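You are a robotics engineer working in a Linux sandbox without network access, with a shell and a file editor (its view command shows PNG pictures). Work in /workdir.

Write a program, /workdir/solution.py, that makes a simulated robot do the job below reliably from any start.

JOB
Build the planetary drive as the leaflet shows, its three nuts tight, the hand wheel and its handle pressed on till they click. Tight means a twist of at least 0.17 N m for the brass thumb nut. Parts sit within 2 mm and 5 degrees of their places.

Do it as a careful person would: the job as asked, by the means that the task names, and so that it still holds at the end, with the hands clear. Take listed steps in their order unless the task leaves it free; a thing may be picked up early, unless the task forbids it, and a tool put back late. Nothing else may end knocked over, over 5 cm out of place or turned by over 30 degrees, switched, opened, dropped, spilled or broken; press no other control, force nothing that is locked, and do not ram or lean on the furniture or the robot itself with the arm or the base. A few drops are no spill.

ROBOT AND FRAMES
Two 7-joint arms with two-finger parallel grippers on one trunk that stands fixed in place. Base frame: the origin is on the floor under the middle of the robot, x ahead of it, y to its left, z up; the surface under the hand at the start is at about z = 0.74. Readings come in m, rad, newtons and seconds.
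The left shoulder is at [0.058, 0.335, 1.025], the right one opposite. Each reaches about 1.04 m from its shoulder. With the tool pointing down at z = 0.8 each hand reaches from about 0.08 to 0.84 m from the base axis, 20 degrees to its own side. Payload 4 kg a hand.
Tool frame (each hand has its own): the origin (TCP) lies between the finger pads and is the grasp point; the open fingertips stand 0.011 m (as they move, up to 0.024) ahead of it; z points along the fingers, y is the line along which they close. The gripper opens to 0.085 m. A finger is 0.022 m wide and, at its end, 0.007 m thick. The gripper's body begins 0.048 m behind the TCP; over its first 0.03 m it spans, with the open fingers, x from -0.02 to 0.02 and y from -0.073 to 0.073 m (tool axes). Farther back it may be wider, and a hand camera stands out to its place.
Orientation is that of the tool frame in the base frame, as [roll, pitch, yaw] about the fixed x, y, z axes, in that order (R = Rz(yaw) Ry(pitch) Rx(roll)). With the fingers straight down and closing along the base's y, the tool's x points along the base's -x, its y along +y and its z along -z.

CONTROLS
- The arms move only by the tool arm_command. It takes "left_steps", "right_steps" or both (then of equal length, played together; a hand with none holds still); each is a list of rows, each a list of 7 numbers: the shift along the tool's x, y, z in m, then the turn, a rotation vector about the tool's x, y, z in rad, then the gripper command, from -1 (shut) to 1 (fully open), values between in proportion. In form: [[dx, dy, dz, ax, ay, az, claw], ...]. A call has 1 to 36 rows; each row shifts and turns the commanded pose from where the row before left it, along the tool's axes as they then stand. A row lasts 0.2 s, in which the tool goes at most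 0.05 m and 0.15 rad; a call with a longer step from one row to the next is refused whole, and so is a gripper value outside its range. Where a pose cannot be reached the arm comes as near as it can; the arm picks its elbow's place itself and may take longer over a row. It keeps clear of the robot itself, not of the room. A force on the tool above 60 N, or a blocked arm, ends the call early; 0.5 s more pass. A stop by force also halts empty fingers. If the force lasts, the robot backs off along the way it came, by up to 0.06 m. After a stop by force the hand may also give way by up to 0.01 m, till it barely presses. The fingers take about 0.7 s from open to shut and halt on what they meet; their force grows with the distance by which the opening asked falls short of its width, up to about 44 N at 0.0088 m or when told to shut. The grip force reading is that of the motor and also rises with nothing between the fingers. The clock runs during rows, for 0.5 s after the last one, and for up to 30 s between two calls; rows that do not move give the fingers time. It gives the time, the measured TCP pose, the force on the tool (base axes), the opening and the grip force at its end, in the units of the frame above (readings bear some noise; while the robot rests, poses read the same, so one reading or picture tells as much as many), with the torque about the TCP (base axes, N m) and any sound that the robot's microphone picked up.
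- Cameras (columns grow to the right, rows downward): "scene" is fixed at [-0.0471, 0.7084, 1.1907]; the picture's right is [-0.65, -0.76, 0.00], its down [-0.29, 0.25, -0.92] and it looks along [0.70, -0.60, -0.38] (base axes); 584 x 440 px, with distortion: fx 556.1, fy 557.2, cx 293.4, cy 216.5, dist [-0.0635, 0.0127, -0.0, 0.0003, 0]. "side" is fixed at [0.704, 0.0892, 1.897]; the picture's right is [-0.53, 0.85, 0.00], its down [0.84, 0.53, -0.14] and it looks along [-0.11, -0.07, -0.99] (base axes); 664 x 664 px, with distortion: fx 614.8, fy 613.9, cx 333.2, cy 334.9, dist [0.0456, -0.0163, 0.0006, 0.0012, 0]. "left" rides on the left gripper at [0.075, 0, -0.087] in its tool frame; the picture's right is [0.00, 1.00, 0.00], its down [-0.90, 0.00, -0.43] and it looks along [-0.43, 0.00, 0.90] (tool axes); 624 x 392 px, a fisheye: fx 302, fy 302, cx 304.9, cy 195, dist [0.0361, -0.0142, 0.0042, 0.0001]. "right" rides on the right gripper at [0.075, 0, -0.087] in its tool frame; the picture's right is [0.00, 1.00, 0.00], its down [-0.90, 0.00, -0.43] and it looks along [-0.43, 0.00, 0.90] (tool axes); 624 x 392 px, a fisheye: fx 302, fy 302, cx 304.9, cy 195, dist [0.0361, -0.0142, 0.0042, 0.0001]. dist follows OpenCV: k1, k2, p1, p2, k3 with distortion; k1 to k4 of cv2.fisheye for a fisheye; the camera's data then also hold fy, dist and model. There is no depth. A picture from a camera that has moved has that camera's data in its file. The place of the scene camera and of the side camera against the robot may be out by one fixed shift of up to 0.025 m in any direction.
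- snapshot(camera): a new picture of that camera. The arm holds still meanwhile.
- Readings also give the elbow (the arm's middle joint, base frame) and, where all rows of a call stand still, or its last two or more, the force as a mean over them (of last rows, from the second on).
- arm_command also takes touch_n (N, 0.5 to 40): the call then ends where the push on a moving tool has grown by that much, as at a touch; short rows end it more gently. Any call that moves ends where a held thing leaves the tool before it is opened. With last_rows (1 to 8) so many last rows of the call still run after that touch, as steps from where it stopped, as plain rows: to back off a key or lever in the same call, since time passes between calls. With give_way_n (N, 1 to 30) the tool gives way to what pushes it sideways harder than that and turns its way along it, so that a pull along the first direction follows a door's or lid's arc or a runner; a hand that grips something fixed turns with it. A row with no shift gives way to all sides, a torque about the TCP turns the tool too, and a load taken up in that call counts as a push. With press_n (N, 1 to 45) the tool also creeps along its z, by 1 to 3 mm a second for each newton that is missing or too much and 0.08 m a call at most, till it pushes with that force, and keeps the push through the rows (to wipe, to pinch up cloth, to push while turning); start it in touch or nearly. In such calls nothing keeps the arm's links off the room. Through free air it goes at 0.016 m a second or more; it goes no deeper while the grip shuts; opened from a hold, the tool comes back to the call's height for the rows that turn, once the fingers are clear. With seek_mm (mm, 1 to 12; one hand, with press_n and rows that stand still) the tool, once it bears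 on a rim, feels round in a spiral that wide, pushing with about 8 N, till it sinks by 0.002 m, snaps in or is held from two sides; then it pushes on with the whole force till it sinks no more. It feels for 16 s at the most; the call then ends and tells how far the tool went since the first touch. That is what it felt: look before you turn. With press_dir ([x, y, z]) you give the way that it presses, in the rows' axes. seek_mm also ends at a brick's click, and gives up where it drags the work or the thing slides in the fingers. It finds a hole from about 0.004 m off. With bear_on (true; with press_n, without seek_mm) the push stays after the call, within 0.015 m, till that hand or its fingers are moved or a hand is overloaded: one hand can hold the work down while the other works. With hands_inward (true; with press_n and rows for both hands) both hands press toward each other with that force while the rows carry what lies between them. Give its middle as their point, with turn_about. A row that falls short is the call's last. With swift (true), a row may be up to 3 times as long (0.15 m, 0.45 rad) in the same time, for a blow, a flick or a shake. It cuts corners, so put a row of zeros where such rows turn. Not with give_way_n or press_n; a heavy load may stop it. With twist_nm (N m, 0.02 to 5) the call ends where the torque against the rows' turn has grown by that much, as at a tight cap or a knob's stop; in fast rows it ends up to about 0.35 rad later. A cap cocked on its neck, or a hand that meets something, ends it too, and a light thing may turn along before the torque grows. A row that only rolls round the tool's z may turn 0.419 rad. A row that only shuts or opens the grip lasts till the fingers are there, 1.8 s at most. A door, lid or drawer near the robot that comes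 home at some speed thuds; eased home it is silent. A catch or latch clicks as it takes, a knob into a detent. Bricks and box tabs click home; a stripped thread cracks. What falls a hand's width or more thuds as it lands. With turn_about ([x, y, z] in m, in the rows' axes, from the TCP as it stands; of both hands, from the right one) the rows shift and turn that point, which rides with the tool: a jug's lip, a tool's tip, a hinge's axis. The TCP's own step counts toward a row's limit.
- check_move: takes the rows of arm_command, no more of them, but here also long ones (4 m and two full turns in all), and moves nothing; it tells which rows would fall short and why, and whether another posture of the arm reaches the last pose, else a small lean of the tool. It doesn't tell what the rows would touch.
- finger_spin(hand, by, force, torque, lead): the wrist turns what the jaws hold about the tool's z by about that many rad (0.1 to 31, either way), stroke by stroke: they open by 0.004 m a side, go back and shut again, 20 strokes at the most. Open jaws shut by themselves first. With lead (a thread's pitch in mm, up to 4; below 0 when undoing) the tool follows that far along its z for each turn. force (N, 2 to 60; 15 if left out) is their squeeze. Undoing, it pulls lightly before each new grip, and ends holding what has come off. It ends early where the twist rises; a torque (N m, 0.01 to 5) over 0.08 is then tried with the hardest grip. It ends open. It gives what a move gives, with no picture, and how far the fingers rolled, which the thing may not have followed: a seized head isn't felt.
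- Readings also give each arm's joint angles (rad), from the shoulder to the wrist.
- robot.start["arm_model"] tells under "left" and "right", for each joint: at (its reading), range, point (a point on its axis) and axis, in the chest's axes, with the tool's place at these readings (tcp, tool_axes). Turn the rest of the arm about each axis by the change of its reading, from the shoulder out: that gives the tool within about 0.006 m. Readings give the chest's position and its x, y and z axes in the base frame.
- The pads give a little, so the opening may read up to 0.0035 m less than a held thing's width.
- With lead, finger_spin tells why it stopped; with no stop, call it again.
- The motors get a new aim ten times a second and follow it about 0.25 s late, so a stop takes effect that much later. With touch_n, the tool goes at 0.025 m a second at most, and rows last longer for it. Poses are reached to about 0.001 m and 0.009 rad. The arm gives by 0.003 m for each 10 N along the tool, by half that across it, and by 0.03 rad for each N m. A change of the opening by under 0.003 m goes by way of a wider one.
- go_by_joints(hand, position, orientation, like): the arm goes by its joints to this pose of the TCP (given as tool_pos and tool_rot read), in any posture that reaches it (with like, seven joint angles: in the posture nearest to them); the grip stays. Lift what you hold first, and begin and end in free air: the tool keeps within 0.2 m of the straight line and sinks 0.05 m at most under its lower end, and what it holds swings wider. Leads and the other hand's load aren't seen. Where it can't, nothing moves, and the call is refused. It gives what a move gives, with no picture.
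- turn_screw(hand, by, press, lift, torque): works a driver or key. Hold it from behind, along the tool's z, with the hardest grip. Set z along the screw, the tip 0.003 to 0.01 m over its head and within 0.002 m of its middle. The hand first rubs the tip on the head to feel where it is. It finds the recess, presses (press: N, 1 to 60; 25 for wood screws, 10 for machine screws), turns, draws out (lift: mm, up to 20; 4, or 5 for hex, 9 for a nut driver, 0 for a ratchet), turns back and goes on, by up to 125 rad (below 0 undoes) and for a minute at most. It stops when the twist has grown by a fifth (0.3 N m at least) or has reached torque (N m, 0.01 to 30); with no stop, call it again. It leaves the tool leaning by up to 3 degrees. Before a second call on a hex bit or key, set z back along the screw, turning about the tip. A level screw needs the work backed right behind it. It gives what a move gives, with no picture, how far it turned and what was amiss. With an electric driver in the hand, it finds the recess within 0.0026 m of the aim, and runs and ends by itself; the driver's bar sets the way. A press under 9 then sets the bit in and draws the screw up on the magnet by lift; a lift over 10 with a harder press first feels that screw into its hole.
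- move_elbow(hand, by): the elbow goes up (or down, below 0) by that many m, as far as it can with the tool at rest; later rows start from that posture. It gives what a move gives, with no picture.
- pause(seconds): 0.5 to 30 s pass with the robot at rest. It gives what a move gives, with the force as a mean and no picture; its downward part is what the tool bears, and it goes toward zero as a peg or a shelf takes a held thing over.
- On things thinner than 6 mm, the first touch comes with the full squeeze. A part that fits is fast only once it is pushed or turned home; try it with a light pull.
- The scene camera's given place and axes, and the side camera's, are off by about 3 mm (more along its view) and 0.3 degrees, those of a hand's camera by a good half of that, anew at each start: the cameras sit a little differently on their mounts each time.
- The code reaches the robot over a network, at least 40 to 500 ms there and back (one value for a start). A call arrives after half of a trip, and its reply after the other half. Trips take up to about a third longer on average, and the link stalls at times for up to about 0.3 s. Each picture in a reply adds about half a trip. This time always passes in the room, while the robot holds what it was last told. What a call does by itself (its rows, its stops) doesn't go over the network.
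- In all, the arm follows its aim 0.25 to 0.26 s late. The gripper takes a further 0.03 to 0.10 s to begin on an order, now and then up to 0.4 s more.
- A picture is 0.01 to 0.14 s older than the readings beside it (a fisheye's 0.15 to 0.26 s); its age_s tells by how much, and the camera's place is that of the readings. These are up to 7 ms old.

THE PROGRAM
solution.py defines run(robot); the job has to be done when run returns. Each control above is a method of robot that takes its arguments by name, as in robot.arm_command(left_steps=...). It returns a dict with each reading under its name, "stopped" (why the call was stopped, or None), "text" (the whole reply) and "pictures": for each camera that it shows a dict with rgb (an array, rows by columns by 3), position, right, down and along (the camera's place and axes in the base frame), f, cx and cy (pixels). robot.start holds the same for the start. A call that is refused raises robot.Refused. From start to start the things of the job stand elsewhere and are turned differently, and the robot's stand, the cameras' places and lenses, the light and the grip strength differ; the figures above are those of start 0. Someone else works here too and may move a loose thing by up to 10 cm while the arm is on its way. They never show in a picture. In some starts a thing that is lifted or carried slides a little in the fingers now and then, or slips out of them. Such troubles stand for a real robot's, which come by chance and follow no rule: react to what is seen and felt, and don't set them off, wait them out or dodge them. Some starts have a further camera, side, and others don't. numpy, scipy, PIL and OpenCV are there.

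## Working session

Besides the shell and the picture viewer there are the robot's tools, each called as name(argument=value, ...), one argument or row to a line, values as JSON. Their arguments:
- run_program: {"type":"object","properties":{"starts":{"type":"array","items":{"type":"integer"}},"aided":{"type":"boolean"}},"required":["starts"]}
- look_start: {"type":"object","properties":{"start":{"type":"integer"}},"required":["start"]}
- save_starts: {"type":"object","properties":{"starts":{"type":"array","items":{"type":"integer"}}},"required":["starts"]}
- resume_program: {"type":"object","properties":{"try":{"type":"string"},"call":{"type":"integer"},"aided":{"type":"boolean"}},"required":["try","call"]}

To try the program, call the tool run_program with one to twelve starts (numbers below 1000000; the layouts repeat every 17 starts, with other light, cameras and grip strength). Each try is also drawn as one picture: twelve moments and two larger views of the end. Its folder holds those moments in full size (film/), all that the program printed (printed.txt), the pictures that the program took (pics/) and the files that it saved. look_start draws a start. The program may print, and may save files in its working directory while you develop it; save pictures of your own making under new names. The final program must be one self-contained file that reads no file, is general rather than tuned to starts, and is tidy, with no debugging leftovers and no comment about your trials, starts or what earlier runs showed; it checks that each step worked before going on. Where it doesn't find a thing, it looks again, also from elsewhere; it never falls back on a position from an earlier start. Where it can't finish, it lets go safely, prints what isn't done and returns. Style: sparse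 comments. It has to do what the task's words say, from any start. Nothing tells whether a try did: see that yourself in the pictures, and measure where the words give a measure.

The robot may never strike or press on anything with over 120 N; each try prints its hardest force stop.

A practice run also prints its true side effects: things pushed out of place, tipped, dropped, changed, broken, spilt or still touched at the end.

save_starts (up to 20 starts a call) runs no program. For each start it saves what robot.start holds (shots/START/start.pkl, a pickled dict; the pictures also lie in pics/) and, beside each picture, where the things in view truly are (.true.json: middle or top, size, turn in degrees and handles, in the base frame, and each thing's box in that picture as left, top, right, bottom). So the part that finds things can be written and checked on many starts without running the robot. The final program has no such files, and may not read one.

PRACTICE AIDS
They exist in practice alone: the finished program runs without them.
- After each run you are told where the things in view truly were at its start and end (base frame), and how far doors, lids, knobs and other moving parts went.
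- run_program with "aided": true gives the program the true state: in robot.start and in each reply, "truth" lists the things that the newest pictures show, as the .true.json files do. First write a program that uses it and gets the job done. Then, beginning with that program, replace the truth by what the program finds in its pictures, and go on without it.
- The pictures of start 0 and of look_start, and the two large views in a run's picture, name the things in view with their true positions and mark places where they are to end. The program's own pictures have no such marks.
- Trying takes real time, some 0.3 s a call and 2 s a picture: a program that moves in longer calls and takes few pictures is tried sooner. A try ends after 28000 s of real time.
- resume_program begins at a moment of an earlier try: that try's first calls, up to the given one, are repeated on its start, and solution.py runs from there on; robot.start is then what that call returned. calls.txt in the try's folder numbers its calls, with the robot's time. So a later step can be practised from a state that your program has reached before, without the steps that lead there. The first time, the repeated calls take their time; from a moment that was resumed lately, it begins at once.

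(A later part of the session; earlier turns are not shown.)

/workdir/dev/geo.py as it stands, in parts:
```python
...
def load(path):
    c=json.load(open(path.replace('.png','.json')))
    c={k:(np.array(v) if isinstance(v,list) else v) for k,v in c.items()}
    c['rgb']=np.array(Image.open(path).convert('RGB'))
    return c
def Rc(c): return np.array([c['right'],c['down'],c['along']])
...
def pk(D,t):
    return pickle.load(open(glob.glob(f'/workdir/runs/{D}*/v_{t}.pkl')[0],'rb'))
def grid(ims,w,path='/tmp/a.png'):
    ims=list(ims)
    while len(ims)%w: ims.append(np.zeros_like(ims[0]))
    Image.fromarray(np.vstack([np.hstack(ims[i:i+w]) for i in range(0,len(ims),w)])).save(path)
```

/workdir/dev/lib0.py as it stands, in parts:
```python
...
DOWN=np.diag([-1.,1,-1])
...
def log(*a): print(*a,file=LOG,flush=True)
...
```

View /tmp/a.png

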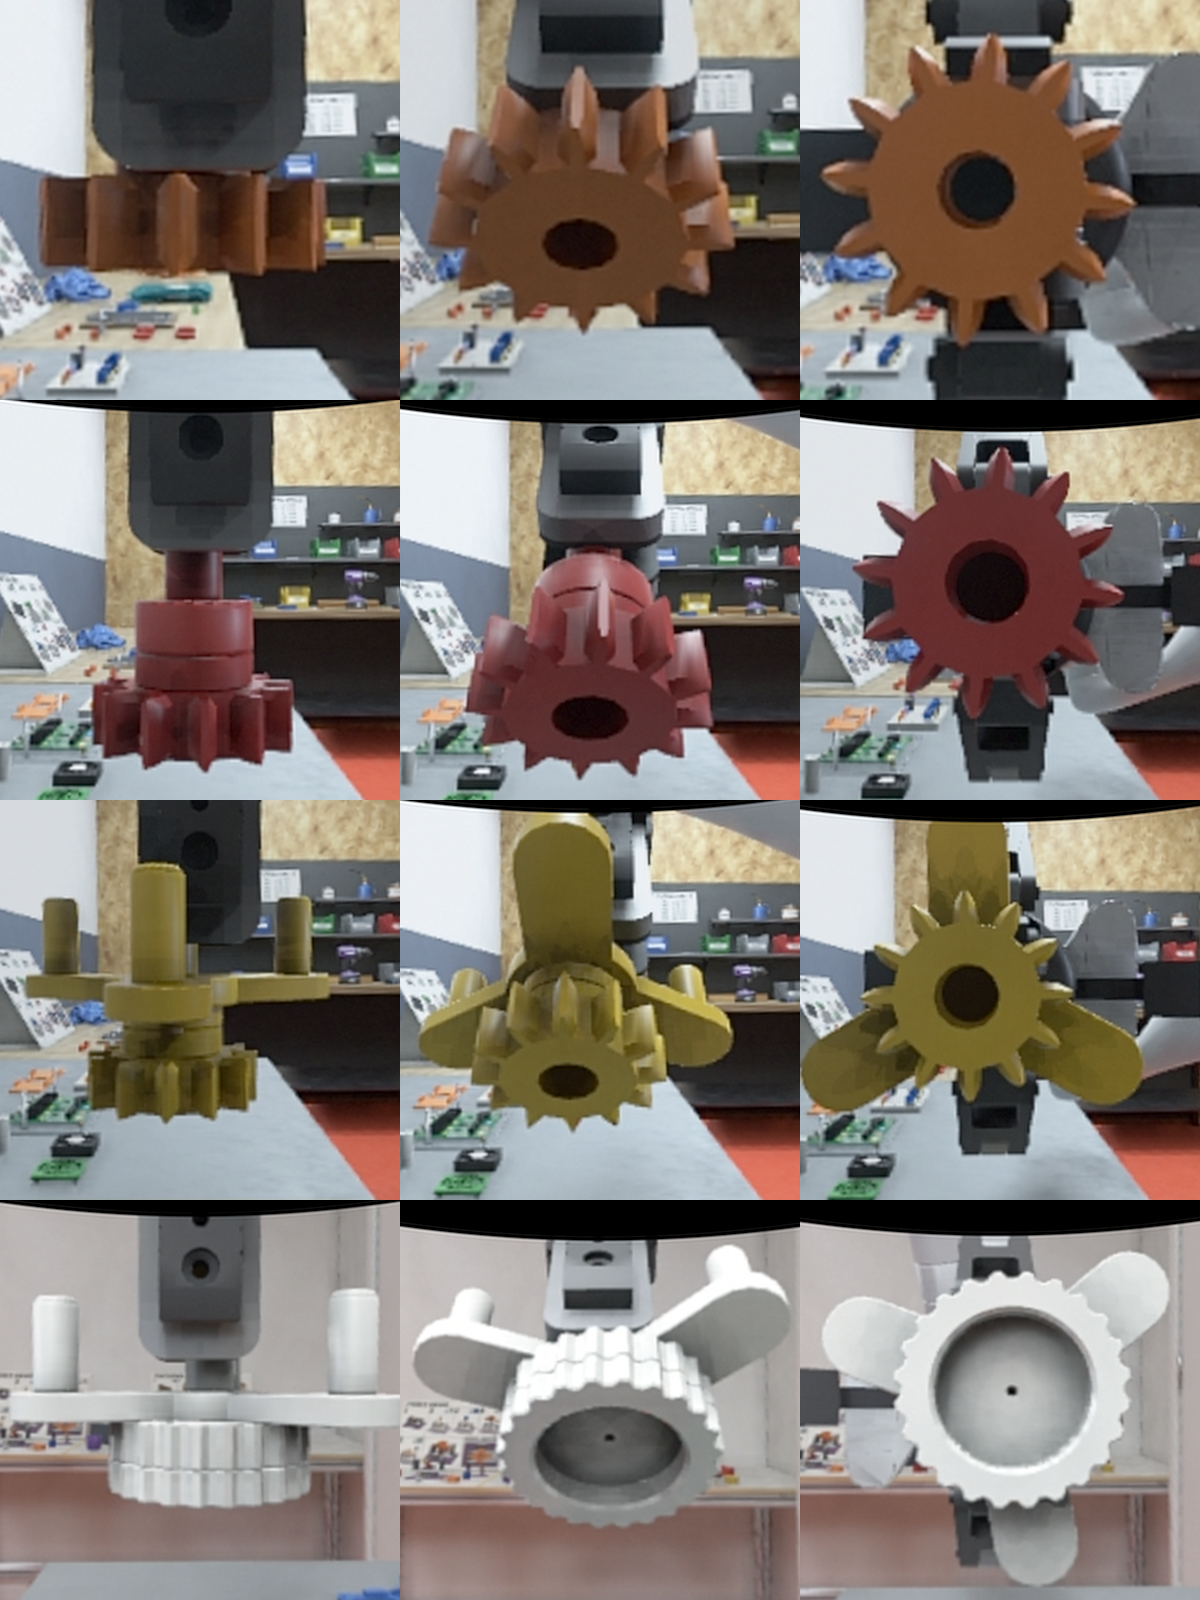

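View /tmp/b.png

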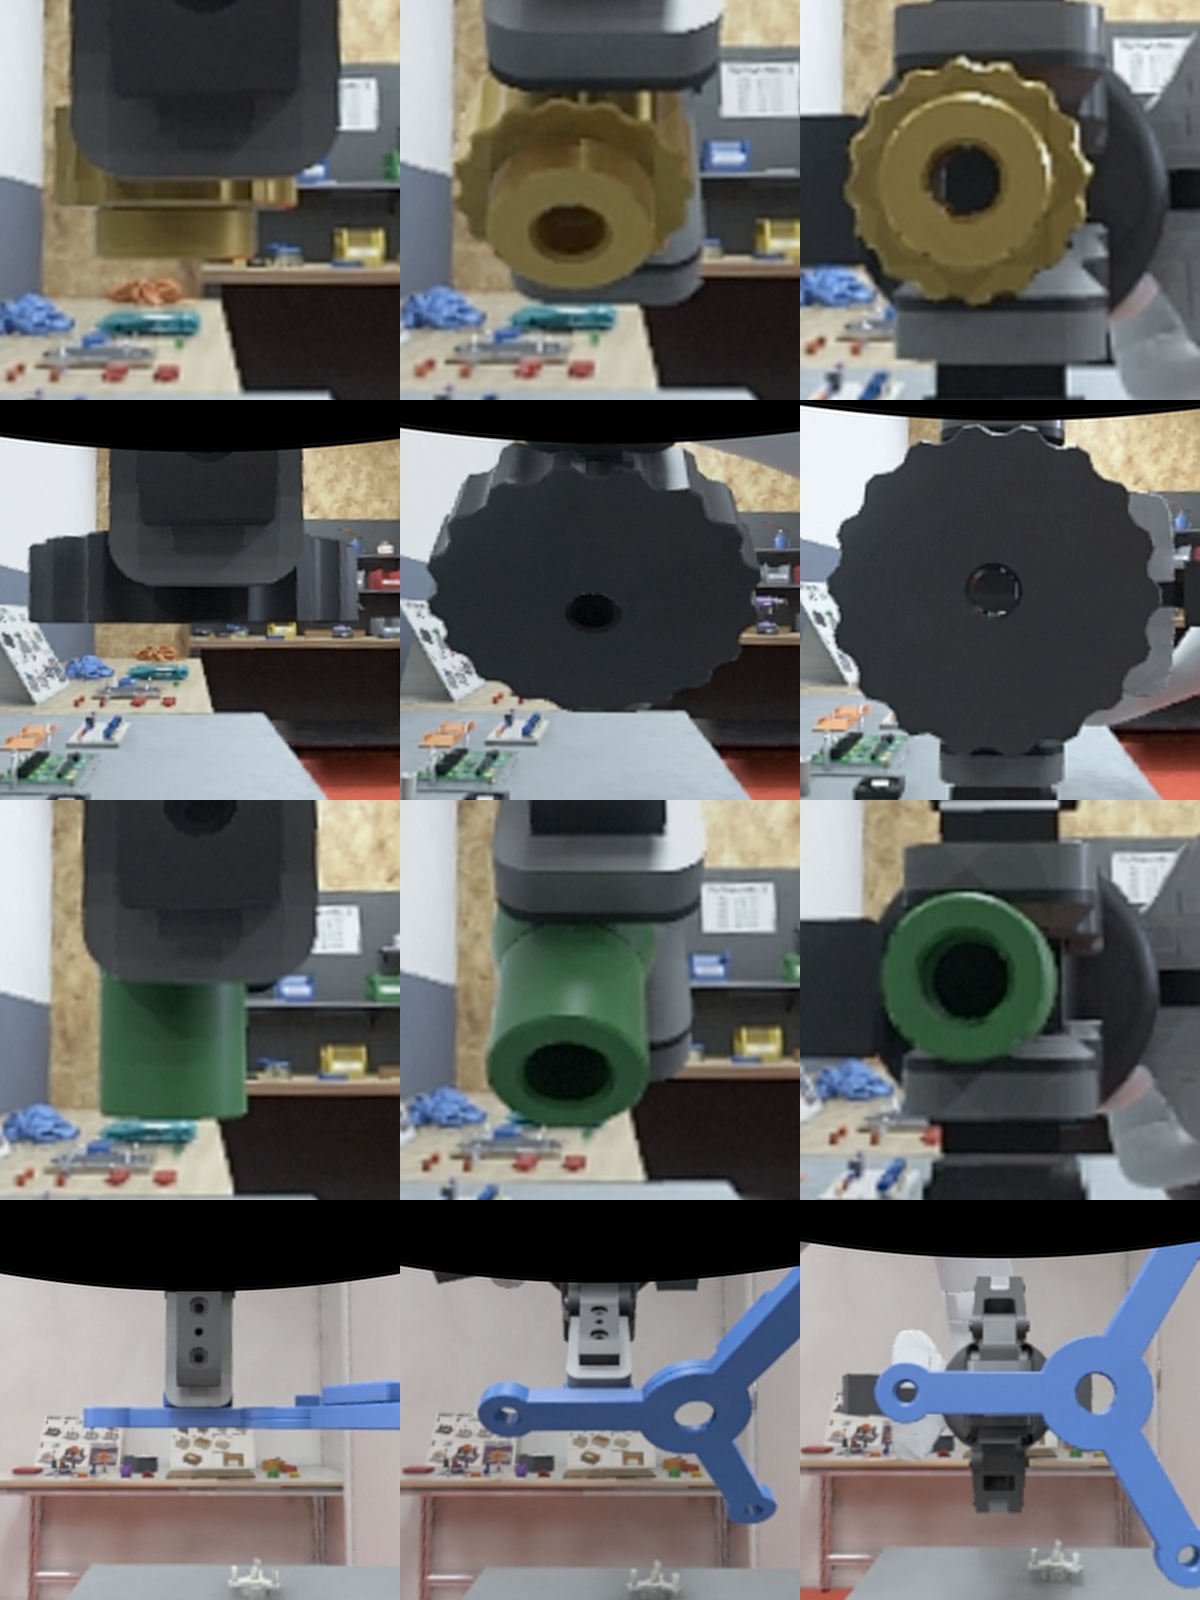

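```bash
cd /workdir
cat > /tmp/v.py <<'EOF'
import sys; sys.path.insert(0,'dev')
from geo import *
from scipy.spatial.transform import Rotation as Rot
a=np.array([-0.43,0,0.903]);a/=np.linalg.norm(a); r=np.array([0,1.,0]); M=np.array([r,np.cross(a,r),a]).T
for s in('left','right'):
  for k in range(8):
    c=pk('005',f'cal{s}{k}'); R=c['R']
    Rt=Rc(c).T@M.T
    print(s,k,np.round(R.T@(c['position']-c['p'])*1000,2),np.round(Rot.from_matrix(R.T@Rt).as_rotvec()*1000,2),c['age_s'])
for s in range(6):
    st=pickle.load(open(f'shots/{s}/start.pkl','rb'))
    for h in('left','right'):
        c=st['pictures'][h];R=Rot.from_euler('xyz',st[h+'_tool_rot']).as_matrix()
        print(s,h,np.round(R.T@(c['position']-st[h+'_tool_pos'])*1000,2),np.round(Rot.from_matrix(R.T@Rc(c).T@M.T).as_rotvec()*1000,2),c['f'],c['cx'],c['cy'],c['dist'])
grid([pk('005',t)['rgb'] for t in ('calleft0','calleft2','calleft6','calright7','planet_g1','suncar_g1','ring_g1','bridge_g1','bear_g0','nut_g1','wheel_g1','sun_g1')],3)
EOF
python3 /tmp/v.py
```

```text
left 0 [ 75.34   0.61 -87.33] [ 0.47 -0.08  1.07] 0.222
left 1 [ 75.94  -0.26 -87.75] [ 0.97 -1.1   0.62] 0.211
left 2 [ 75.78   0.1  -87.7 ] [1.4  0.73 1.79] 0.233
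left 3 [ 75.78   0.1  -87.7 ] [0.94 0.3  1.62] 0.218
left 4 [ 75.06   0.53 -87.53] [-1.12 -0.37 -0.23] 0.222
left 5 [ 76.01  -0.36 -87.75] [1.77 0.05 0.38] 0.233
left 6 [ 75.35   0.47 -87.77] [1.09 0.8  0.69] 0.229
left 7 [ 75.94   0.2  -87.56] [ 2.28 -1.49  0.93] 0.213
right 0 [ 75.35   0.21 -87.5 ] [ 1.37 -0.42  2.32] 0.165
right 1 [ 75.32  -0.29 -87.03] [ 1.02 -1.98  1.01] 0.191
right 2 [ 74.81  -0.14 -87.28] [-0.44 -1.07  1.61] 0.193
right 3 [ 7.451e+01 -1.000e-02 -8.745e+01] [-1.09  0.28 -0.29] 0.176
right 4 [ 74.81   0.35 -87.05] [-0.61  1.35 -0.03] 0.191
right 5 [ 75.25  -0.26 -87.33] [ 0.21 -1.16  0.51] 0.181
right 6 [ 7.539e+01  5.000e-02 -8.727e+01] [ 1.97 -0.23  0.87] 0.173
right 7 [ 7.505e+01  5.000e-02 -8.731e+01] [-0.46  0.28  0.56] 0.167
0 left [ 75.8    0.59 -87.6 ] [0.02 0.45 0.42] 302.0 304.9 195.0 [ 0.0361 -0.0142  0.0042  0.0001]
0 right [ 75.4   -0.13 -87.1 ] [ 0.7  -0.53  0.73] 302.0 304.9 195.0 [ 0.0361 -0.0142  0.0042  0.0001]
1 left [ 75.2   -0.39 -87.4 ] [ 1.1  -0.09  1.1 ] 302.0 304.9 195.0 [ 0.0361 -0.0142  0.0042  0.0001]
1 right [ 7.513e+01  7.000e-02 -8.705e+01] [1.1  1.02 2.4 ] 302.0 304.9 195.0 [ 0.0361 -0.0142  0.0042  0.0001]
2 left [ 7.543e+01  2.000e-02 -8.745e+01] [-0.98  0.26 -0.98] 302.0 304.9 195.0 [ 0.0361 -0.0142  0.0042  0.0001]
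2 right [ 7.533e+01  1.000e-02 -8.755e+01] [-0.42  0.39 -0.3 ] 302.0 304.9 195.0 [ 0.0361 -0.0142  0.0042  0.0001]
3 left [ 74.6    0.12 -87.5 ] [ 0.7  -0.58 -1.01] 302.0 304.9 195.0 [ 0.0361 -0.0142  0.0042  0.0001]
3 right [ 74.93   0.28 -87.25] [1.57 0.03 0.38] 302.0 304.9 195.0 [ 0.0361 -0.0142  0.0042  0.0001]
4 left [ 74.5   -0.69 -87.3 ] [ 0.51 -1.29 -1.18] 302.0 304.9 195.0 [ 0.0361 -0.0142  0.0042  0.0001]
4 right [ 75.     0.18 -87.4 ] [-0.9  -1.61 -0.09] 302.0 304.9 195.0 [ 0.0361 -0.0142  0.0042  0.0001]
5 left [ 75.5   -0.09 -87.6 ] [0.43 0.81 1.79] 302.0 304.9 195.0 [ 0.0361 -0.0142  0.0042  0.0001]
5 right [ 74.93  -0.11 -87.45] [1.39 1.47 0.73] 302.0 304.9 195.0 [ 0.0361 -0.0142  0.0042  0.0001]
```

View /tmp/a.png

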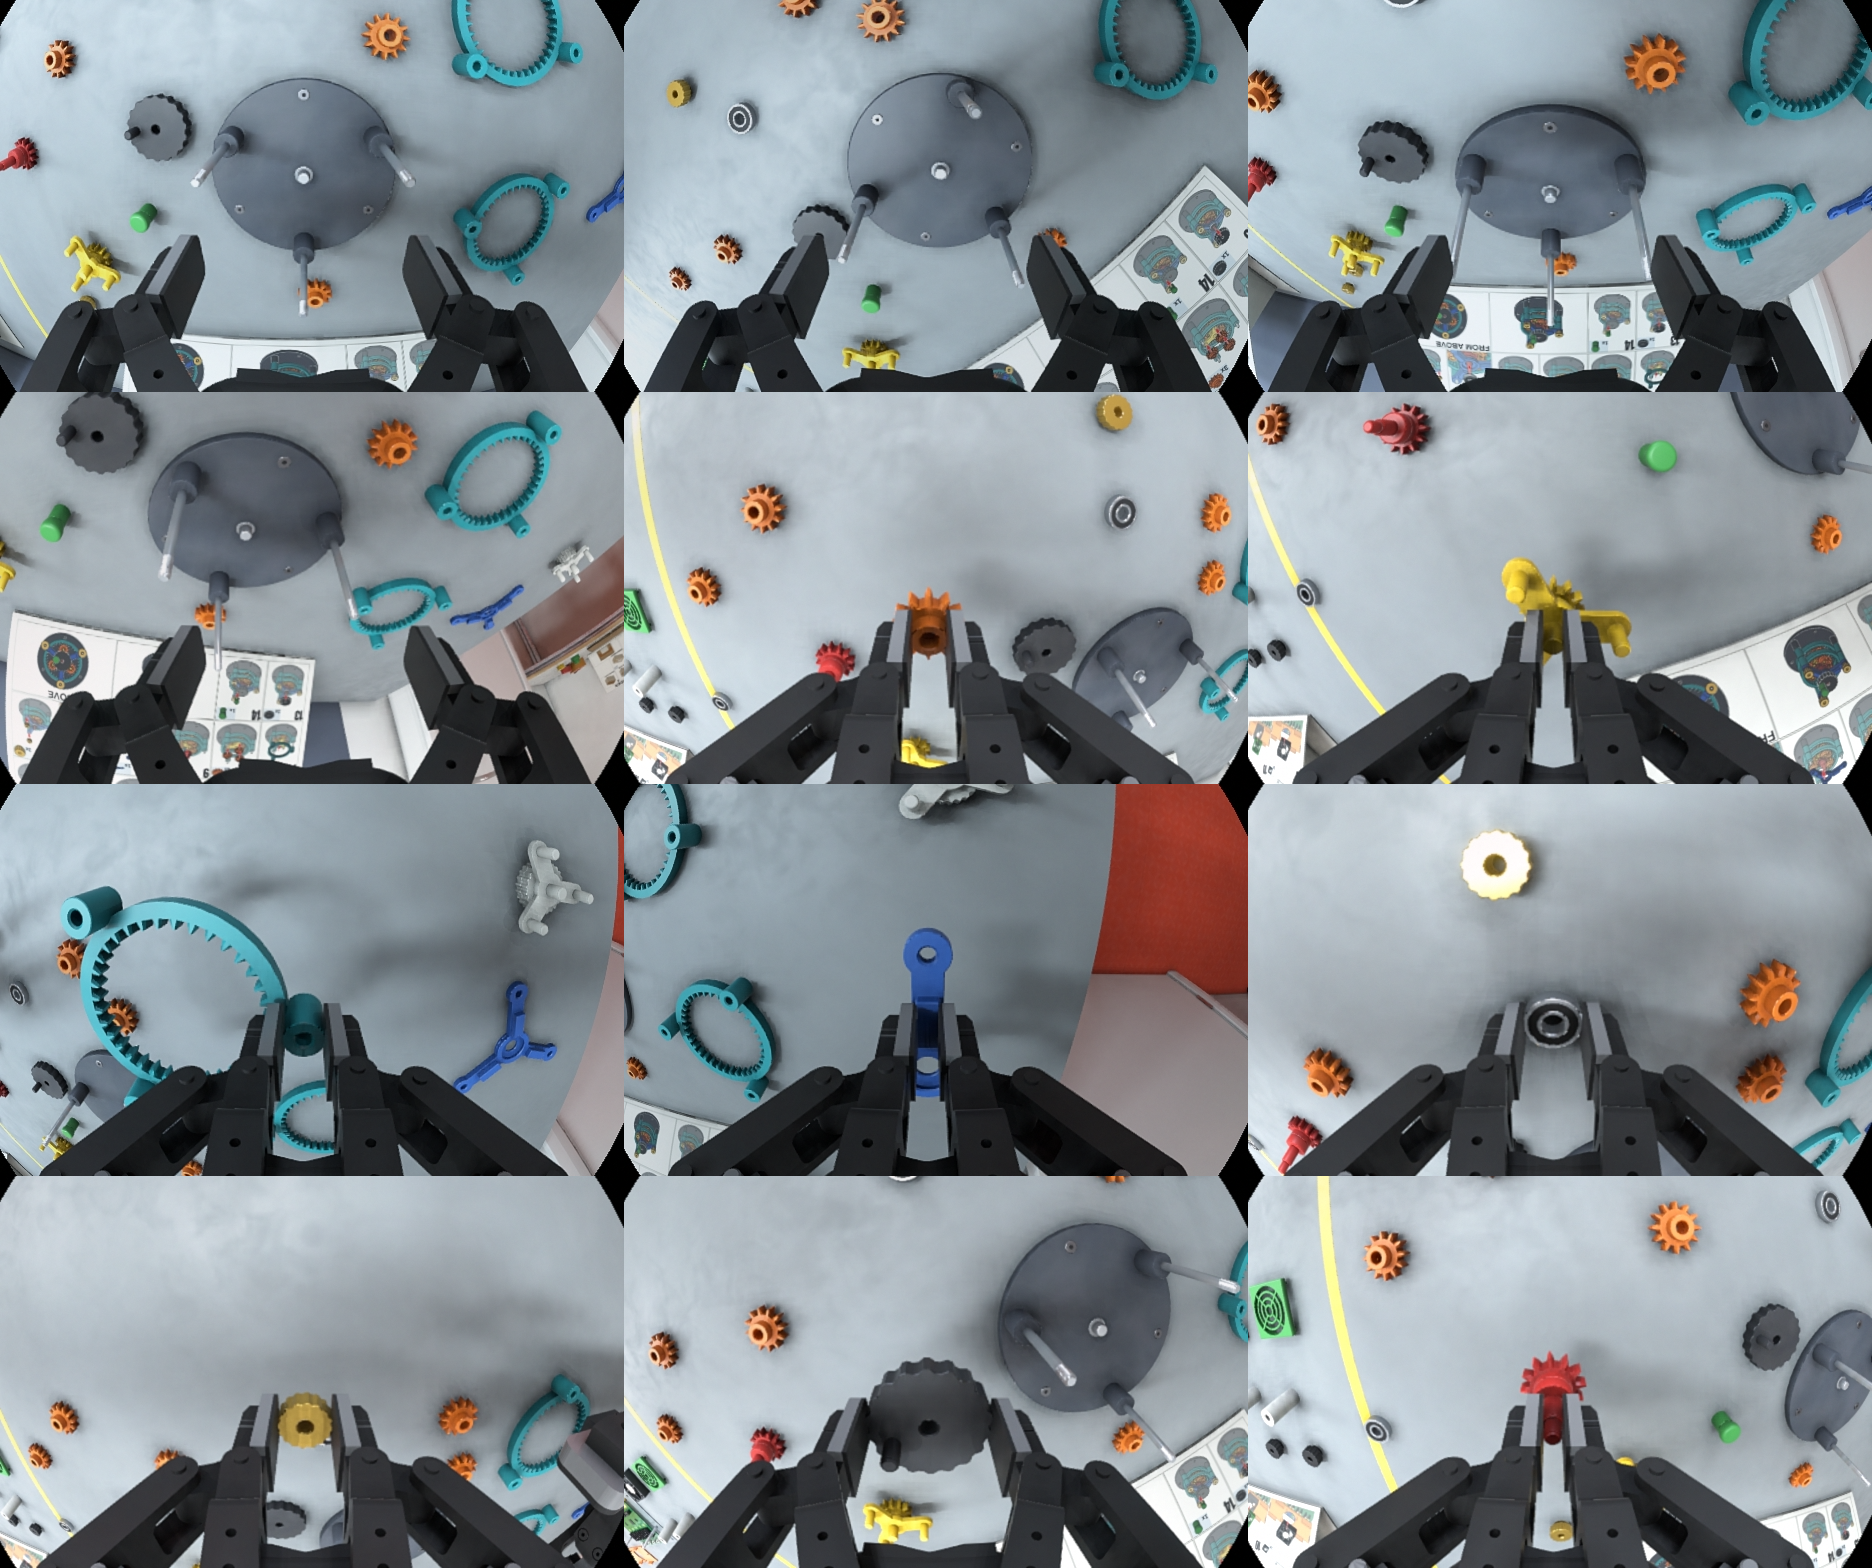

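```bash
cd /workdir; mkdir -p src; cat > src/a_core.py <<'EOF'
"""Builds the planetary drive shown on the leaflet. Lengths are in mm, angles in rad."""
import cv2
import numpy as np
from scipy.spatial.transform import Rotation

UP = np.array([0.0, 0.0, 1.0])
DOWN = np.diag([-1.0, 1.0, -1.0])
THIRD = 2 * np.pi / 3
TOOTH = 2 * np.pi / 12


def rot(vector):
    return Rotation.from_rotvec(vector).as_matrix()


def rot_z(angle):
    return rot([0.0, 0.0, angle])


def rotvec(matrix):
    return Rotation.from_matrix(matrix).as_rotvec()


def frame(position, axes=None):
    T = np.eye(4)
    T[:3, 3] = position
    if axes is not None:
        T[:3, :3] = axes
    return T


def upright(x, y, z, yaw=0.0):
    return frame([x, y, z], rot_z(yaw))


def shifted(T, by):
    return frame(T[:3, 3] + by, T[:3, :3])


def nudged(T, d):
    return frame(T[:3, 3] + d[:3], rot(d[3:6]) @ T[:3, :3])


def inverse(T):
    return frame(-T[:3, :3].T @ T[:3, 3], T[:3, :3].T)


def apply(T, points):
    return np.asarray(points, float) @ T[:3, :3].T + T[:3, 3]


def yaw_of(T):
    return np.arctan2(T[1, 0] - T[0, 1], T[0, 0] + T[1, 1])


def tilt_of(T):
    return np.arccos(np.clip(T[2, 2], -1, 1))


def wrap(angle, period=2 * np.pi):
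    return (angle + period / 2) % period - period / 2


def polar(radius, angle):
    return np.array([radius * np.cos(angle), radius * np.sin(angle), 0.0 * angle]).T


def apart(a, b):
    return float(np.hypot(a[0] - b[0], a[1] - b[1]))


def fingertip(opening):
    """How far the fingertips stand ahead of the TCP."""
    return float(np.interp(opening, [0, 9, 20, 30, 40, 60, 85], [23.8, 24.2, 24.2, 23.6, 22.5, 18.8, 11.0]))


EOF
cat > src/b_shapes.py <<'EOF'
# ---------------------------------------------------------------- shapes of the parts

def circle(radius, at=(0.0, 0.0)):
    return polar(radius, np.linspace(0, 2 * np.pi, 48, endpoint=False))[:, :2] + np.asarray(at)[:2]


def toothed(count, flank):
    """Outline with a tooth on the x axis; flank lists (radius, half width) from the tooth's foot to its middle."""
    half = [(r, np.arcsin(w / r)) for r, w in flank]
    tooth = [(r, -a) for r, a in half] + half[::-1]
    return np.array([polar(r, a + 2 * np.pi * k / count)[:2] for k in range(count) for r, a in tooth])


def bar(start, end, half_width, angle):
    corners = np.array([[start, -half_width], [end, -half_width], [end, half_width], [start, half_width]])
    return corners @ rot_z(angle)[:2, :2].T


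def resample(outline, spacing):
    closed = np.vstack([outline, outline[:1]])
    run = np.r_[0, np.cumsum(np.linalg.norm(np.diff(closed, axis=0), axis=1))]
    at = np.linspace(0, run[-1], max(12, int(run[-1] / spacing)), endpoint=False) + 0.3

    def along(s):
        return np.stack([np.interp(s % run[-1], run, closed[:, i]) for i in (0, 1)], 1)

    tangent = along(at + 0.2) - along(at - 0.2)
    return along(at), tangent / np.linalg.norm(tangent, axis=1)[:, None]


class Shape:
    """A part as upright prisms (outline, bottom, top), less the prisms in `holes`."""
    CELL = 0.25

    def __init__(self, solids, holes=(), lines=(), spacing=1.0):
        self.radius = max(np.linalg.norm(o, axis=1).max() for o, _, _ in solids)
        self.levels = np.unique([z for _, a, b in [*solids, *holes] for z in (a, b)]).astype(float)
        self.height = max(b for _, _, b in solids)
        self.half = int(self.radius / self.CELL) + 3
        self.layers = np.zeros((len(self.levels) + 1, 2 * self.half + 1, 2 * self.half + 1), np.uint8)
        for value, prisms in ((1, solids), (0, holes)):
            for outline, bottom, top in prisms:
                corners = np.round((outline / self.CELL + self.half) * 16).astype(np.int32)
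                for i in range(*np.searchsorted(self.levels, [bottom, top]) + 1):
                    cv2.fillPoly(self.layers[i], [corners], value, shift=4)
        self.walls, rims = [], []
        for sign, prisms in ((1, solids), (-1, holes)):
            for outline, bottom, top in prisms:
                xy, tangent = resample(outline, spacing)
                tangent = np.c_[tangent, np.zeros(len(xy))]
                out = sign * np.cross(tangent, UP)
                if sign > 0:
                    self.walls.append((outline, bottom, top))
                for z in (bottom, top):
                    p = np.c_[xy, np.full(len(xy), z)]
                    sides = [a * out + b * UP for a in (-0.4, 0.4) for b in (-0.3, 0.3)]
                    filled = np.array([self.holds(p + s) for s in sides])
                    free = sum(s * ~f[:, None] for s, f in zip(sides, filled))
                    rims.append(np.c_[p, tangent, free][filled.sum(0) == 1])
        for outline, z in lines:
            xy, tangent = resample(outline, spacing)
            n = len(xy)
            rims.append(np.c_[xy, np.full(n, z), tangent, np.zeros((n, 3)), np.full(n, 0.3)])
        self.rims = np.vstack(rims)

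    def holds(self, p):
        ij = np.clip(np.rint(p[..., :2] / self.CELL).astype(int) + self.half, 0, 2 * self.half)
        return self.layers[np.searchsorted(self.levels, p[..., 2]), ij[..., 1], ij[..., 0]] > 0

    def hides(self, points, eye):
        rays = eye - points
        rays /= np.linalg.norm(rays, axis=1)[:, None]
        reach = min(np.hypot(2 * self.radius, self.height), np.linalg.norm(eye - points.mean(0)))
        steps = np.r_[np.arange(0.5, 12, 0.7), np.arange(12, reach, 2.0)]
        return self.holds(points[:, None] + rays[:, None] * steps[:, None]).any(1)

    def edges(self, eye):
        """Edge points seen from `eye` (in the part's frame) and their directions."""
        found = [self.rims]
        for outline, bottom, top in self.walls:
            side = np.roll(outline, -1, 0) - outline
            to_eye = eye[:2] - outline
            front = side[:, 1] * to_eye[:, 0] - side[:, 0] * to_eye[:, 1] > 0
            before = np.roll(side, 1, 0)
            convex = before[:, 0] * side[:, 1] - before[:, 1] * side[:, 0] > 0
            z = np.arange(bottom + 1.2, top - 1.0, 1.2)
            for i in np.flatnonzero((front != np.roll(front, 1)) & convex):
                out = np.array([-to_eye[i, 1], to_eye[i, 0], 0.0]) / np.linalg.norm(to_eye[i])
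                out *= 0.45 * np.sign(out[:2] @ (before[i] + side[i])[::-1].dot(np.diag([1, -1])))
                found.append(np.c_[np.tile(outline[i], (len(z), 1)), z, np.tile(np.r_[UP, out], (len(z), 1))])
        found = np.vstack(found)
        lifted = found[:, :3] + found[:, 6:]
        seen = ~self.holds(lifted) & ~self.hides(lifted, eye)
        return found[seen, :3], found[seen, 3:6]


EOF
cat > src/c_parts.py <<'EOF'
STUD_CIRCLE, PIN_CIRCLE = 61.0, 30.0
SPOKES = (0.0, THIRD, 2 * THIRD)
GEAR = toothed(12, [(11.7, 1.9), (14.0, 1.6), (15.6, 1.0), (17.0, 0.3)])


def carrier(plate, top):
    solids = [(circle(12), plate - 5, plate), (circle(5), plate, top)]
    for a in SPOKES:
        at = polar(PIN_CIRCLE, a)
        solids += [(bar(0, PIN_CIRCLE, 7.5, a), plate - 5, plate), (circle(7.5, at), plate - 5, plate),
                   (circle(4, at), plate, top)]
    return solids


def make_shapes():
    studs = [polar(STUD_CIRCLE, a) for a in SPOKES]
    return {
        'base': Shape([(circle(75), 0, 6), (circle(7), 6, 8), (circle(5), 8, 15)]
                      + [(circle(9, s), 6, 28) for s in studs] + [(circle(3, s), 28, 95) for s in studs],
                      lines=[(circle(4, polar(63, a + np.pi)), 6) for a in SPOKES], spacing=1.5),
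        'bearing': Shape([(circle(13), 0, 8)], [(circle(5), 0, 8)], [(circle(11), 8), (circle(7), 8)]),
        'pulley carrier': Shape([(circle(19), 0, 14)] + carrier(19, 36)),
        'ring': Shape([(circle(53), 0, 10)] + [(circle(9, s), 0, 25) for s in studs],
                      [(toothed(36, [(42.7, 3.3), (48.0, 1.6)]), 0, 10)] + [(circle(3.5, s), 0, 25) for s in studs],
                      spacing=1.3),
        'planet': Shape([(GEAR, 0, 10), (circle(8), 10, 18)], [(circle(4.2), 0, 18)]),
        'sun carrier': Shape([(GEAR, 0, 10), (circle(10), 10, 20)] + carrier(25, 42)),
        'sun': Shape([(GEAR, 0, 10), (circle(10), 10, 25), (circle(5), 25, 40), (circle(4), 40, 51)]),
        'bridge': Shape([(circle(17.5), 0, 8)] + [(bar(0, STUD_CIRCLE, 7, a), 0, 6) for a in SPOKES]
                        + [(bar(20, 42, 5, a), 6, 13) for a in SPOKES] + [(circle(9, s), 0, 6) for s in studs],
                        [(circle(13.2), 4, 8), (circle(6), 0, 4)] + [(circle(3.5, s), 0, 6) for s in studs],
                        spacing=1.3),
        'nut': Shape([(circle(8), 0, 5), (circle(11.6), 5, 15)], [(circle(3.5), 0, 15)]),
        'wheel': Shape([(circle(26.3), 0, 12), (circle(4, (17, 0)), 12, 28)], [(circle(4.2), 0, 12)]),
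        'handle': Shape([(circle(8), 0, 18), (circle(9.5), 18, 27)]),
    }


EOF
cat > src/d_vision.py <<'EOF'
# ---------------------------------------------------------------- pictures

class View:
    """One hand-camera picture. `tool` is the TCP's frame, `mount` the camera's frame in it."""

    def __init__(self, picture, tool, mount, opening):
        self.rgb = np.ascontiguousarray(picture['rgb'])
        self.focal = np.array([picture['f'], picture.get('fy', picture['f'])], float)
        self.centre = np.array([picture['cx'], picture['cy']], float)
        self.dist = np.array(picture['dist'], float)
        self.tool, self.mount, self.opening = tool, mount, opening
        self.size = np.array(self.rgb.shape[1::-1])
        self.smooth = cv2.GaussianBlur(self.rgb.astype(np.float32), (0, 0), 0.6)

    @property
    def camera(self):
        return self.tool @ self.mount

    def pixels(self, q):
        r = np.hypot(q[..., 0], q[..., 1]) + 1e-9
        angle = np.arctan2(r, q[..., 2])
        k, a2 = self.dist, angle * angle
        scale = angle * (1 + a2 * (k[0] + a2 * (k[1] + a2 * (k[2] + a2 * k[3])))) / r
        return q[..., :2] * scale[..., None] * self.focal + self.centre

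    def project(self, points):
        return self.pixels(apply(inverse(self.camera), points))

    def sample(self, image, uv):
        uv = uv.astype(np.float32)
        return cv2.remap(image, uv[..., 0], uv[..., 1], cv2.INTER_LINEAR, borderMode=cv2.BORDER_REPLICATE)

    def sees(self, points):
        """Which points lie inside the picture and are not behind the gripper."""
        uv = self.project(points)
        seen = ((uv > 3) & (uv < self.size - 4)).all(-1)
        seen &= np.linalg.norm((uv - self.centre) / self.focal, axis=-1) < 1.04
        eye = self.mount[:3, 3]
        ray = apply(inverse(self.tool), points) - eye
        ray[np.abs(ray) < 1e-6] = 1e-6
        w, tip = self.opening / 2, fingertip(self.opening)
        boxes = [((-12, w - 0.5, tip - 39), (12, w + 8.5, tip + 0.7)),
                 ((-9, w, tip - 50), (9, w + 17, tip - 4)),
                 ((-21, w - 1, -80), (21, w + 50, tip - 35)),
                 ((-21, 0.6 * w, -80), (21, w + 50, tip - 46)),
                 ((-22, 0, -80), (22, 75, -36))]
        for low, high in boxes:
            for mirror in (np.array([1, 1, 1]), np.array([1, -1, 1])):
                a, b = (low * mirror - eye) / ray, (high * mirror - eye) / ray
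                enter, leave = np.minimum(a, b).max(-1), np.maximum(a, b).min(-1)
                seen &= (enter > leave) | (enter > 1)
        return seen


def visible_edges(shape, T, view, others=()):
    """Edge points of `shape` at T that the view shows, past the (shape, pose) pairs in `others`."""
    eye = view.camera[:3, 3]
    points, directions = shape.edges(apply(inverse(T), eye))
    world = apply(T, points)
    keep = view.sees(world) & (np.linalg.norm(
        view.project(apply(T, points + directions)) - view.project(world), axis=1)
        > 0.3 * view.focal[0] / np.linalg.norm(world - eye, axis=1))
    for other, pose in others:
        if keep.any():
            back = inverse(pose)
            keep[keep] = ~other.hides(apply(back, world[keep] + 0.3 * UP), apply(back, eye))
    return points[keep], directions[keep]


def image_normals(view, to_camera, points, directions):
    uv = view.pixels(apply(to_camera, points))
    along = view.pixels(apply(to_camera, points + 0.1 * directions)) - uv
    along /= np.linalg.norm(along, axis=1)[:, None] + 1e-12
    return uv, along[:, ::-1] * [1, -1]


def nearest_edges(view, uv, normal, reach):
    """For each point, the offset along its normal to the likeliest edge, and a weight for it."""
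    steps = np.arange(-np.ceil(reach) - 1.5, np.ceil(reach) + 1.6, 0.5)
    profile = view.sample(view.smooth, uv[:, None] + normal[:, None] * steps[:, None])
    slope = np.linalg.norm(profile[:, 2:] - profile[:, :-2], axis=2)
    before, here, after = slope[:, :-2], slope[:, 1:-1], slope[:, 2:]
    at = steps[2:-2]
    peak = (here >= before) & (here > after)
    best = np.argmax(peak * np.sqrt(here) * np.exp(-0.5 * (at / (0.6 * reach)) ** 2), axis=1)
    pick = np.arange(len(uv)), best
    offset = at[best] + 0.25 * (before[pick] - after[pick]) / np.minimum(before[pick] - 2 * here[pick] + after[pick], -1e-3)
    strength = here[pick] ** 2
    return offset, peak[pick] * strength / (strength + 8.0 ** 2)


def align(shape, views, place, spread, reaches=(4, 2.5, 1.5), others=()):
    """Edge fit. place(x, view) gives the part's pose and the camera's; spread is how free each of x is."""
    spread = np.asarray(spread, float)
    x, free = np.zeros(len(spread)), np.flatnonzero(spread)
    score, count = 0.0, 0

    def to_camera(x, view):
        part, camera = place(x, view)
        return inverse(camera) @ part

    for reach in reaches:
        edges = [(v, *visible_edges(shape, v.camera @ to_camera(x, v), v, others)) for v in views]
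        edges = [e for e in edges if len(e[1]) > 5]
        if not edges:
            return x, 0.0, 0
        for _ in range(3):
            J, error, weight = [], [], []
            for view, points, directions in edges:
                uv, normal = image_normals(view, to_camera(x, view), points, directions)
                offset, trust = nearest_edges(view, uv, normal, reach)
                columns = []
                for i in free:
                    step = np.zeros(len(x))
                    step[i] = 1e-3 * spread[i]
                    columns.append(((view.pixels(apply(to_camera(x + step, view), points)) - uv) * normal).sum(1) * 1e3)
                J.append(np.array(columns).T)
                error.append(offset)
                weight.append(trust)
            J, error, weight = np.vstack(J), np.concatenate(error), np.concatenate(weight)
            step, prior = np.zeros(len(free)), x[free] / spread[free]
            for _ in range(4):
                w = weight / (1 + ((error - J @ step) / (0.35 * reach)) ** 2)
                step = np.linalg.solve((J.T * w) @ J + np.eye(len(free)), (J.T * w) @ error - prior)
            x[free] += step * spread[free]
        score, count = float(np.mean(weight * np.exp(-((error - J @ step) / 0.8) ** 2))), len(error)
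    return x, score, count


def fit_pose(shape, views, T, spread, reaches=(4, 2.5, 1.5), others=()):
    """Refines T; spread is per shift along and turn about the base axes. Gives the pose and a score, 0 to 1."""
    x, score, _ = align(shape, views, lambda x, view: (nudged(T, x), view.camera), spread, reaches, others)
    return nudged(T, x), score


EOF
cat > dev/dv.py <<'EOF'
import sys,glob,pickle; sys.path.insert(0,'/workdir/dev')
for f in sorted(glob.glob('/workdir/src/[a-e]_*.py')): exec(open(f).read())
from PIL import Image
from geo import grid
def _mount():
    a=np.array([-np.sin(0.4446),0,np.cos(0.4446)]); r=np.array([0,1.,0])
    return frame([75.2,0,-87.4],np.array([r,np.cross(a,r),a]).T)
MOUNT0=_mount()
def camT(c): return frame(np.array(c['position'])*1000,Rotation.from_matrix(np.array([c['right'],c['down'],c['along']]).T).as_matrix())
def pk(D,t): return pickle.load(open(glob.glob(f'/workdir/runs/{D}*/v_{t}.pkl')[0],'rb'))
def oldview(D,t,mount=None,src='cam'):
    c=pk(D,t)
    tool=camT(c)@inverse(MOUNT0) if src=='cam' else frame(c['p']*1000,c['R'])
    return View(c,tool,MOUNT0 if mount is None else mount,c.get('w',0.085)*1000)
def overlay(shape,T,v,size=420,others=(),margin=1.15):
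    p,d=visible_edges(shape,T,v,others)
    uv=v.project(apply(T,p)) if len(p) else v.project(T[None,:3,3])
    lo,hi=uv.min(0),uv.max(0); c=(lo+hi)/2; h=max((hi-lo).max()/2*margin+3,20); s=size/(2*h)
    M=np.array([[s,0,size/2-s*c[0]],[0,s,size/2-s*c[1]]])
    im=cv2.warpAffine(v.rgb,M,(size,size),flags=cv2.INTER_CUBIC)
    im=((im/255.)**0.8*255).astype(np.uint8)
    for q in uv*s+M[:,2]: cv2.circle(im,(int(q[0]*16),int(q[1]*16)),14,(255,0,255),-1,cv2.LINE_AA,4)
    return im
EOF
cat > /tmp/v.py <<'EOF'
exec(open('/workdir/dev/dv.py').read())
import time
t=time.time();S=make_shapes();print(time.time()-t)
ims=[]
for side in('left','right'):
  for src in('cam','tool'):
    V=[oldview('005',f'cal{side}{k}',src=src) for k in range(8)]
    T0=upright(661.7,39.7,740,0.0)
    t=time.time()
    x,sc,n=align(S['base'],V,lambda x,v:(nudged(T0,x),v.tool@nudged(MOUNT0,x[6:])),[5,5,1,0,0,.1,2,2,2,.004,.004,.004],(8,5,3,2,1.5))
    print(side,src,np.round(x[:3],2),np.round(x[5],4),np.round(x[6:9],2),np.round(x[9:]*1000,1),sc,n,time.time()-t)
    T=nudged(T0,x)
    for v in V: v.mount=nudged(MOUNT0,x[6:])
    for v in V:
        Tk,s=fit_pose(S['base'],[v],T,[3,3,3,0,0,.02],(2,1.5)); print('   ',np.round(Tk[:3,3]-T[:3,3],2),round((yaw_of(Tk)-yaw_of(T))*1000,1),round(s,2))
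    if src=='cam': ims+=[overlay(S['base'],T,V[k],600) for k in (0,6,7)]
grid(ims,3)
EOF
python3 /tmp/v.py
```

```text
0.025861501693725586
left cam [ 2.6   0.79 -3.24] -0.0057 [-6.39  0.32 -1.39] [-2.  23.1  0.1] 0.4537304405676612 7382 0.5143539905548096
    [ 0.37  0.18 -0.61] 8.5 0.5
    [-0.31 -0.47 -0.41] 0.9 0.54
    [-0.02 -0.21 -1.03] 3.8 0.55
    [ 0.01 -0.25 -0.84] 4.9 0.55
    [ 0.18 -0.17 -0.02] 5.8 0.55
    [ 0.14 -0.56 -2.31] -25.6 0.49
    [-0.96 -0.01  1.17] 2.9 0.45
    [-0.77  0.16  1.56] -5.3 0.43
left tool [ 3.32  0.59 -3.71] -0.0038 [-6.5   0.53 -0.94] [-0.7 23.3 -1.2] 0.4534304164495726 7378 0.43169069290161133
    [-0.1   0.   -0.48] 8.7 0.5
    [-0.23 -0.36 -0.93] 1.2 0.55
    [ 0.12 -0.36 -1.16] 4.2 0.54
    [-0.01 -0.42 -1.02] 5.8 0.55
    [ 0.28 -0.13 -0.14] 8.2 0.54
    [ 0.61 -0.66 -2.77] -27.3 0.49
    [-1.02  0.09  1.26] 2.3 0.45
    [-0.65  0.2   1.45] -4.7 0.43
right cam [ 2.84  0.21 -2.91] -0.0067 [-6.55  0.33 -1.58] [-2.1 22.2  4.9] 0.4483166775645579 7241 0.4248359203338623
    [ 0.23  0.   -0.39] 0.9 0.49
    [-0.23 -0.4  -0.99] -0.3 0.51
    [ 0.06 -0.01  0.17] -1.4 0.5
    [ 0.26 -0.19 -0.02] 1.8 0.51
    [ 0.1   0.13 -0.56] 2.9 0.56
    [ 0.48 -0.9  -2.72] -34.7 0.52
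    [-1.29 -0.06  1.28] -2.7 0.45
    [-0.54 -0.05  0.84] 3.5 0.42
right tool [ 3.3   0.41 -3.33] -0.0055 [-6.68  0.24 -0.94] [-2.6 21.6  5.2] 0.45177792771373565 7246 0.43614816665649414
    [ 0.13  0.13 -0.65] -0.4 0.49
    [-0.16 -0.37 -0.98] -1.0 0.52
    [-0.07 -0.11  0.03] -1.5 0.49
    [ 0.23 -0.24 -0.11] 2.1 0.51
    [ 0.15  0.1  -0.21] 0.8 0.56
    [ 0.38 -0.99 -2.87] -35.1 0.51
    [-1.19  0.12  1.5 ] -2.1 0.44
    [-0.67 -0.11  1.02] 2.2 0.42
```

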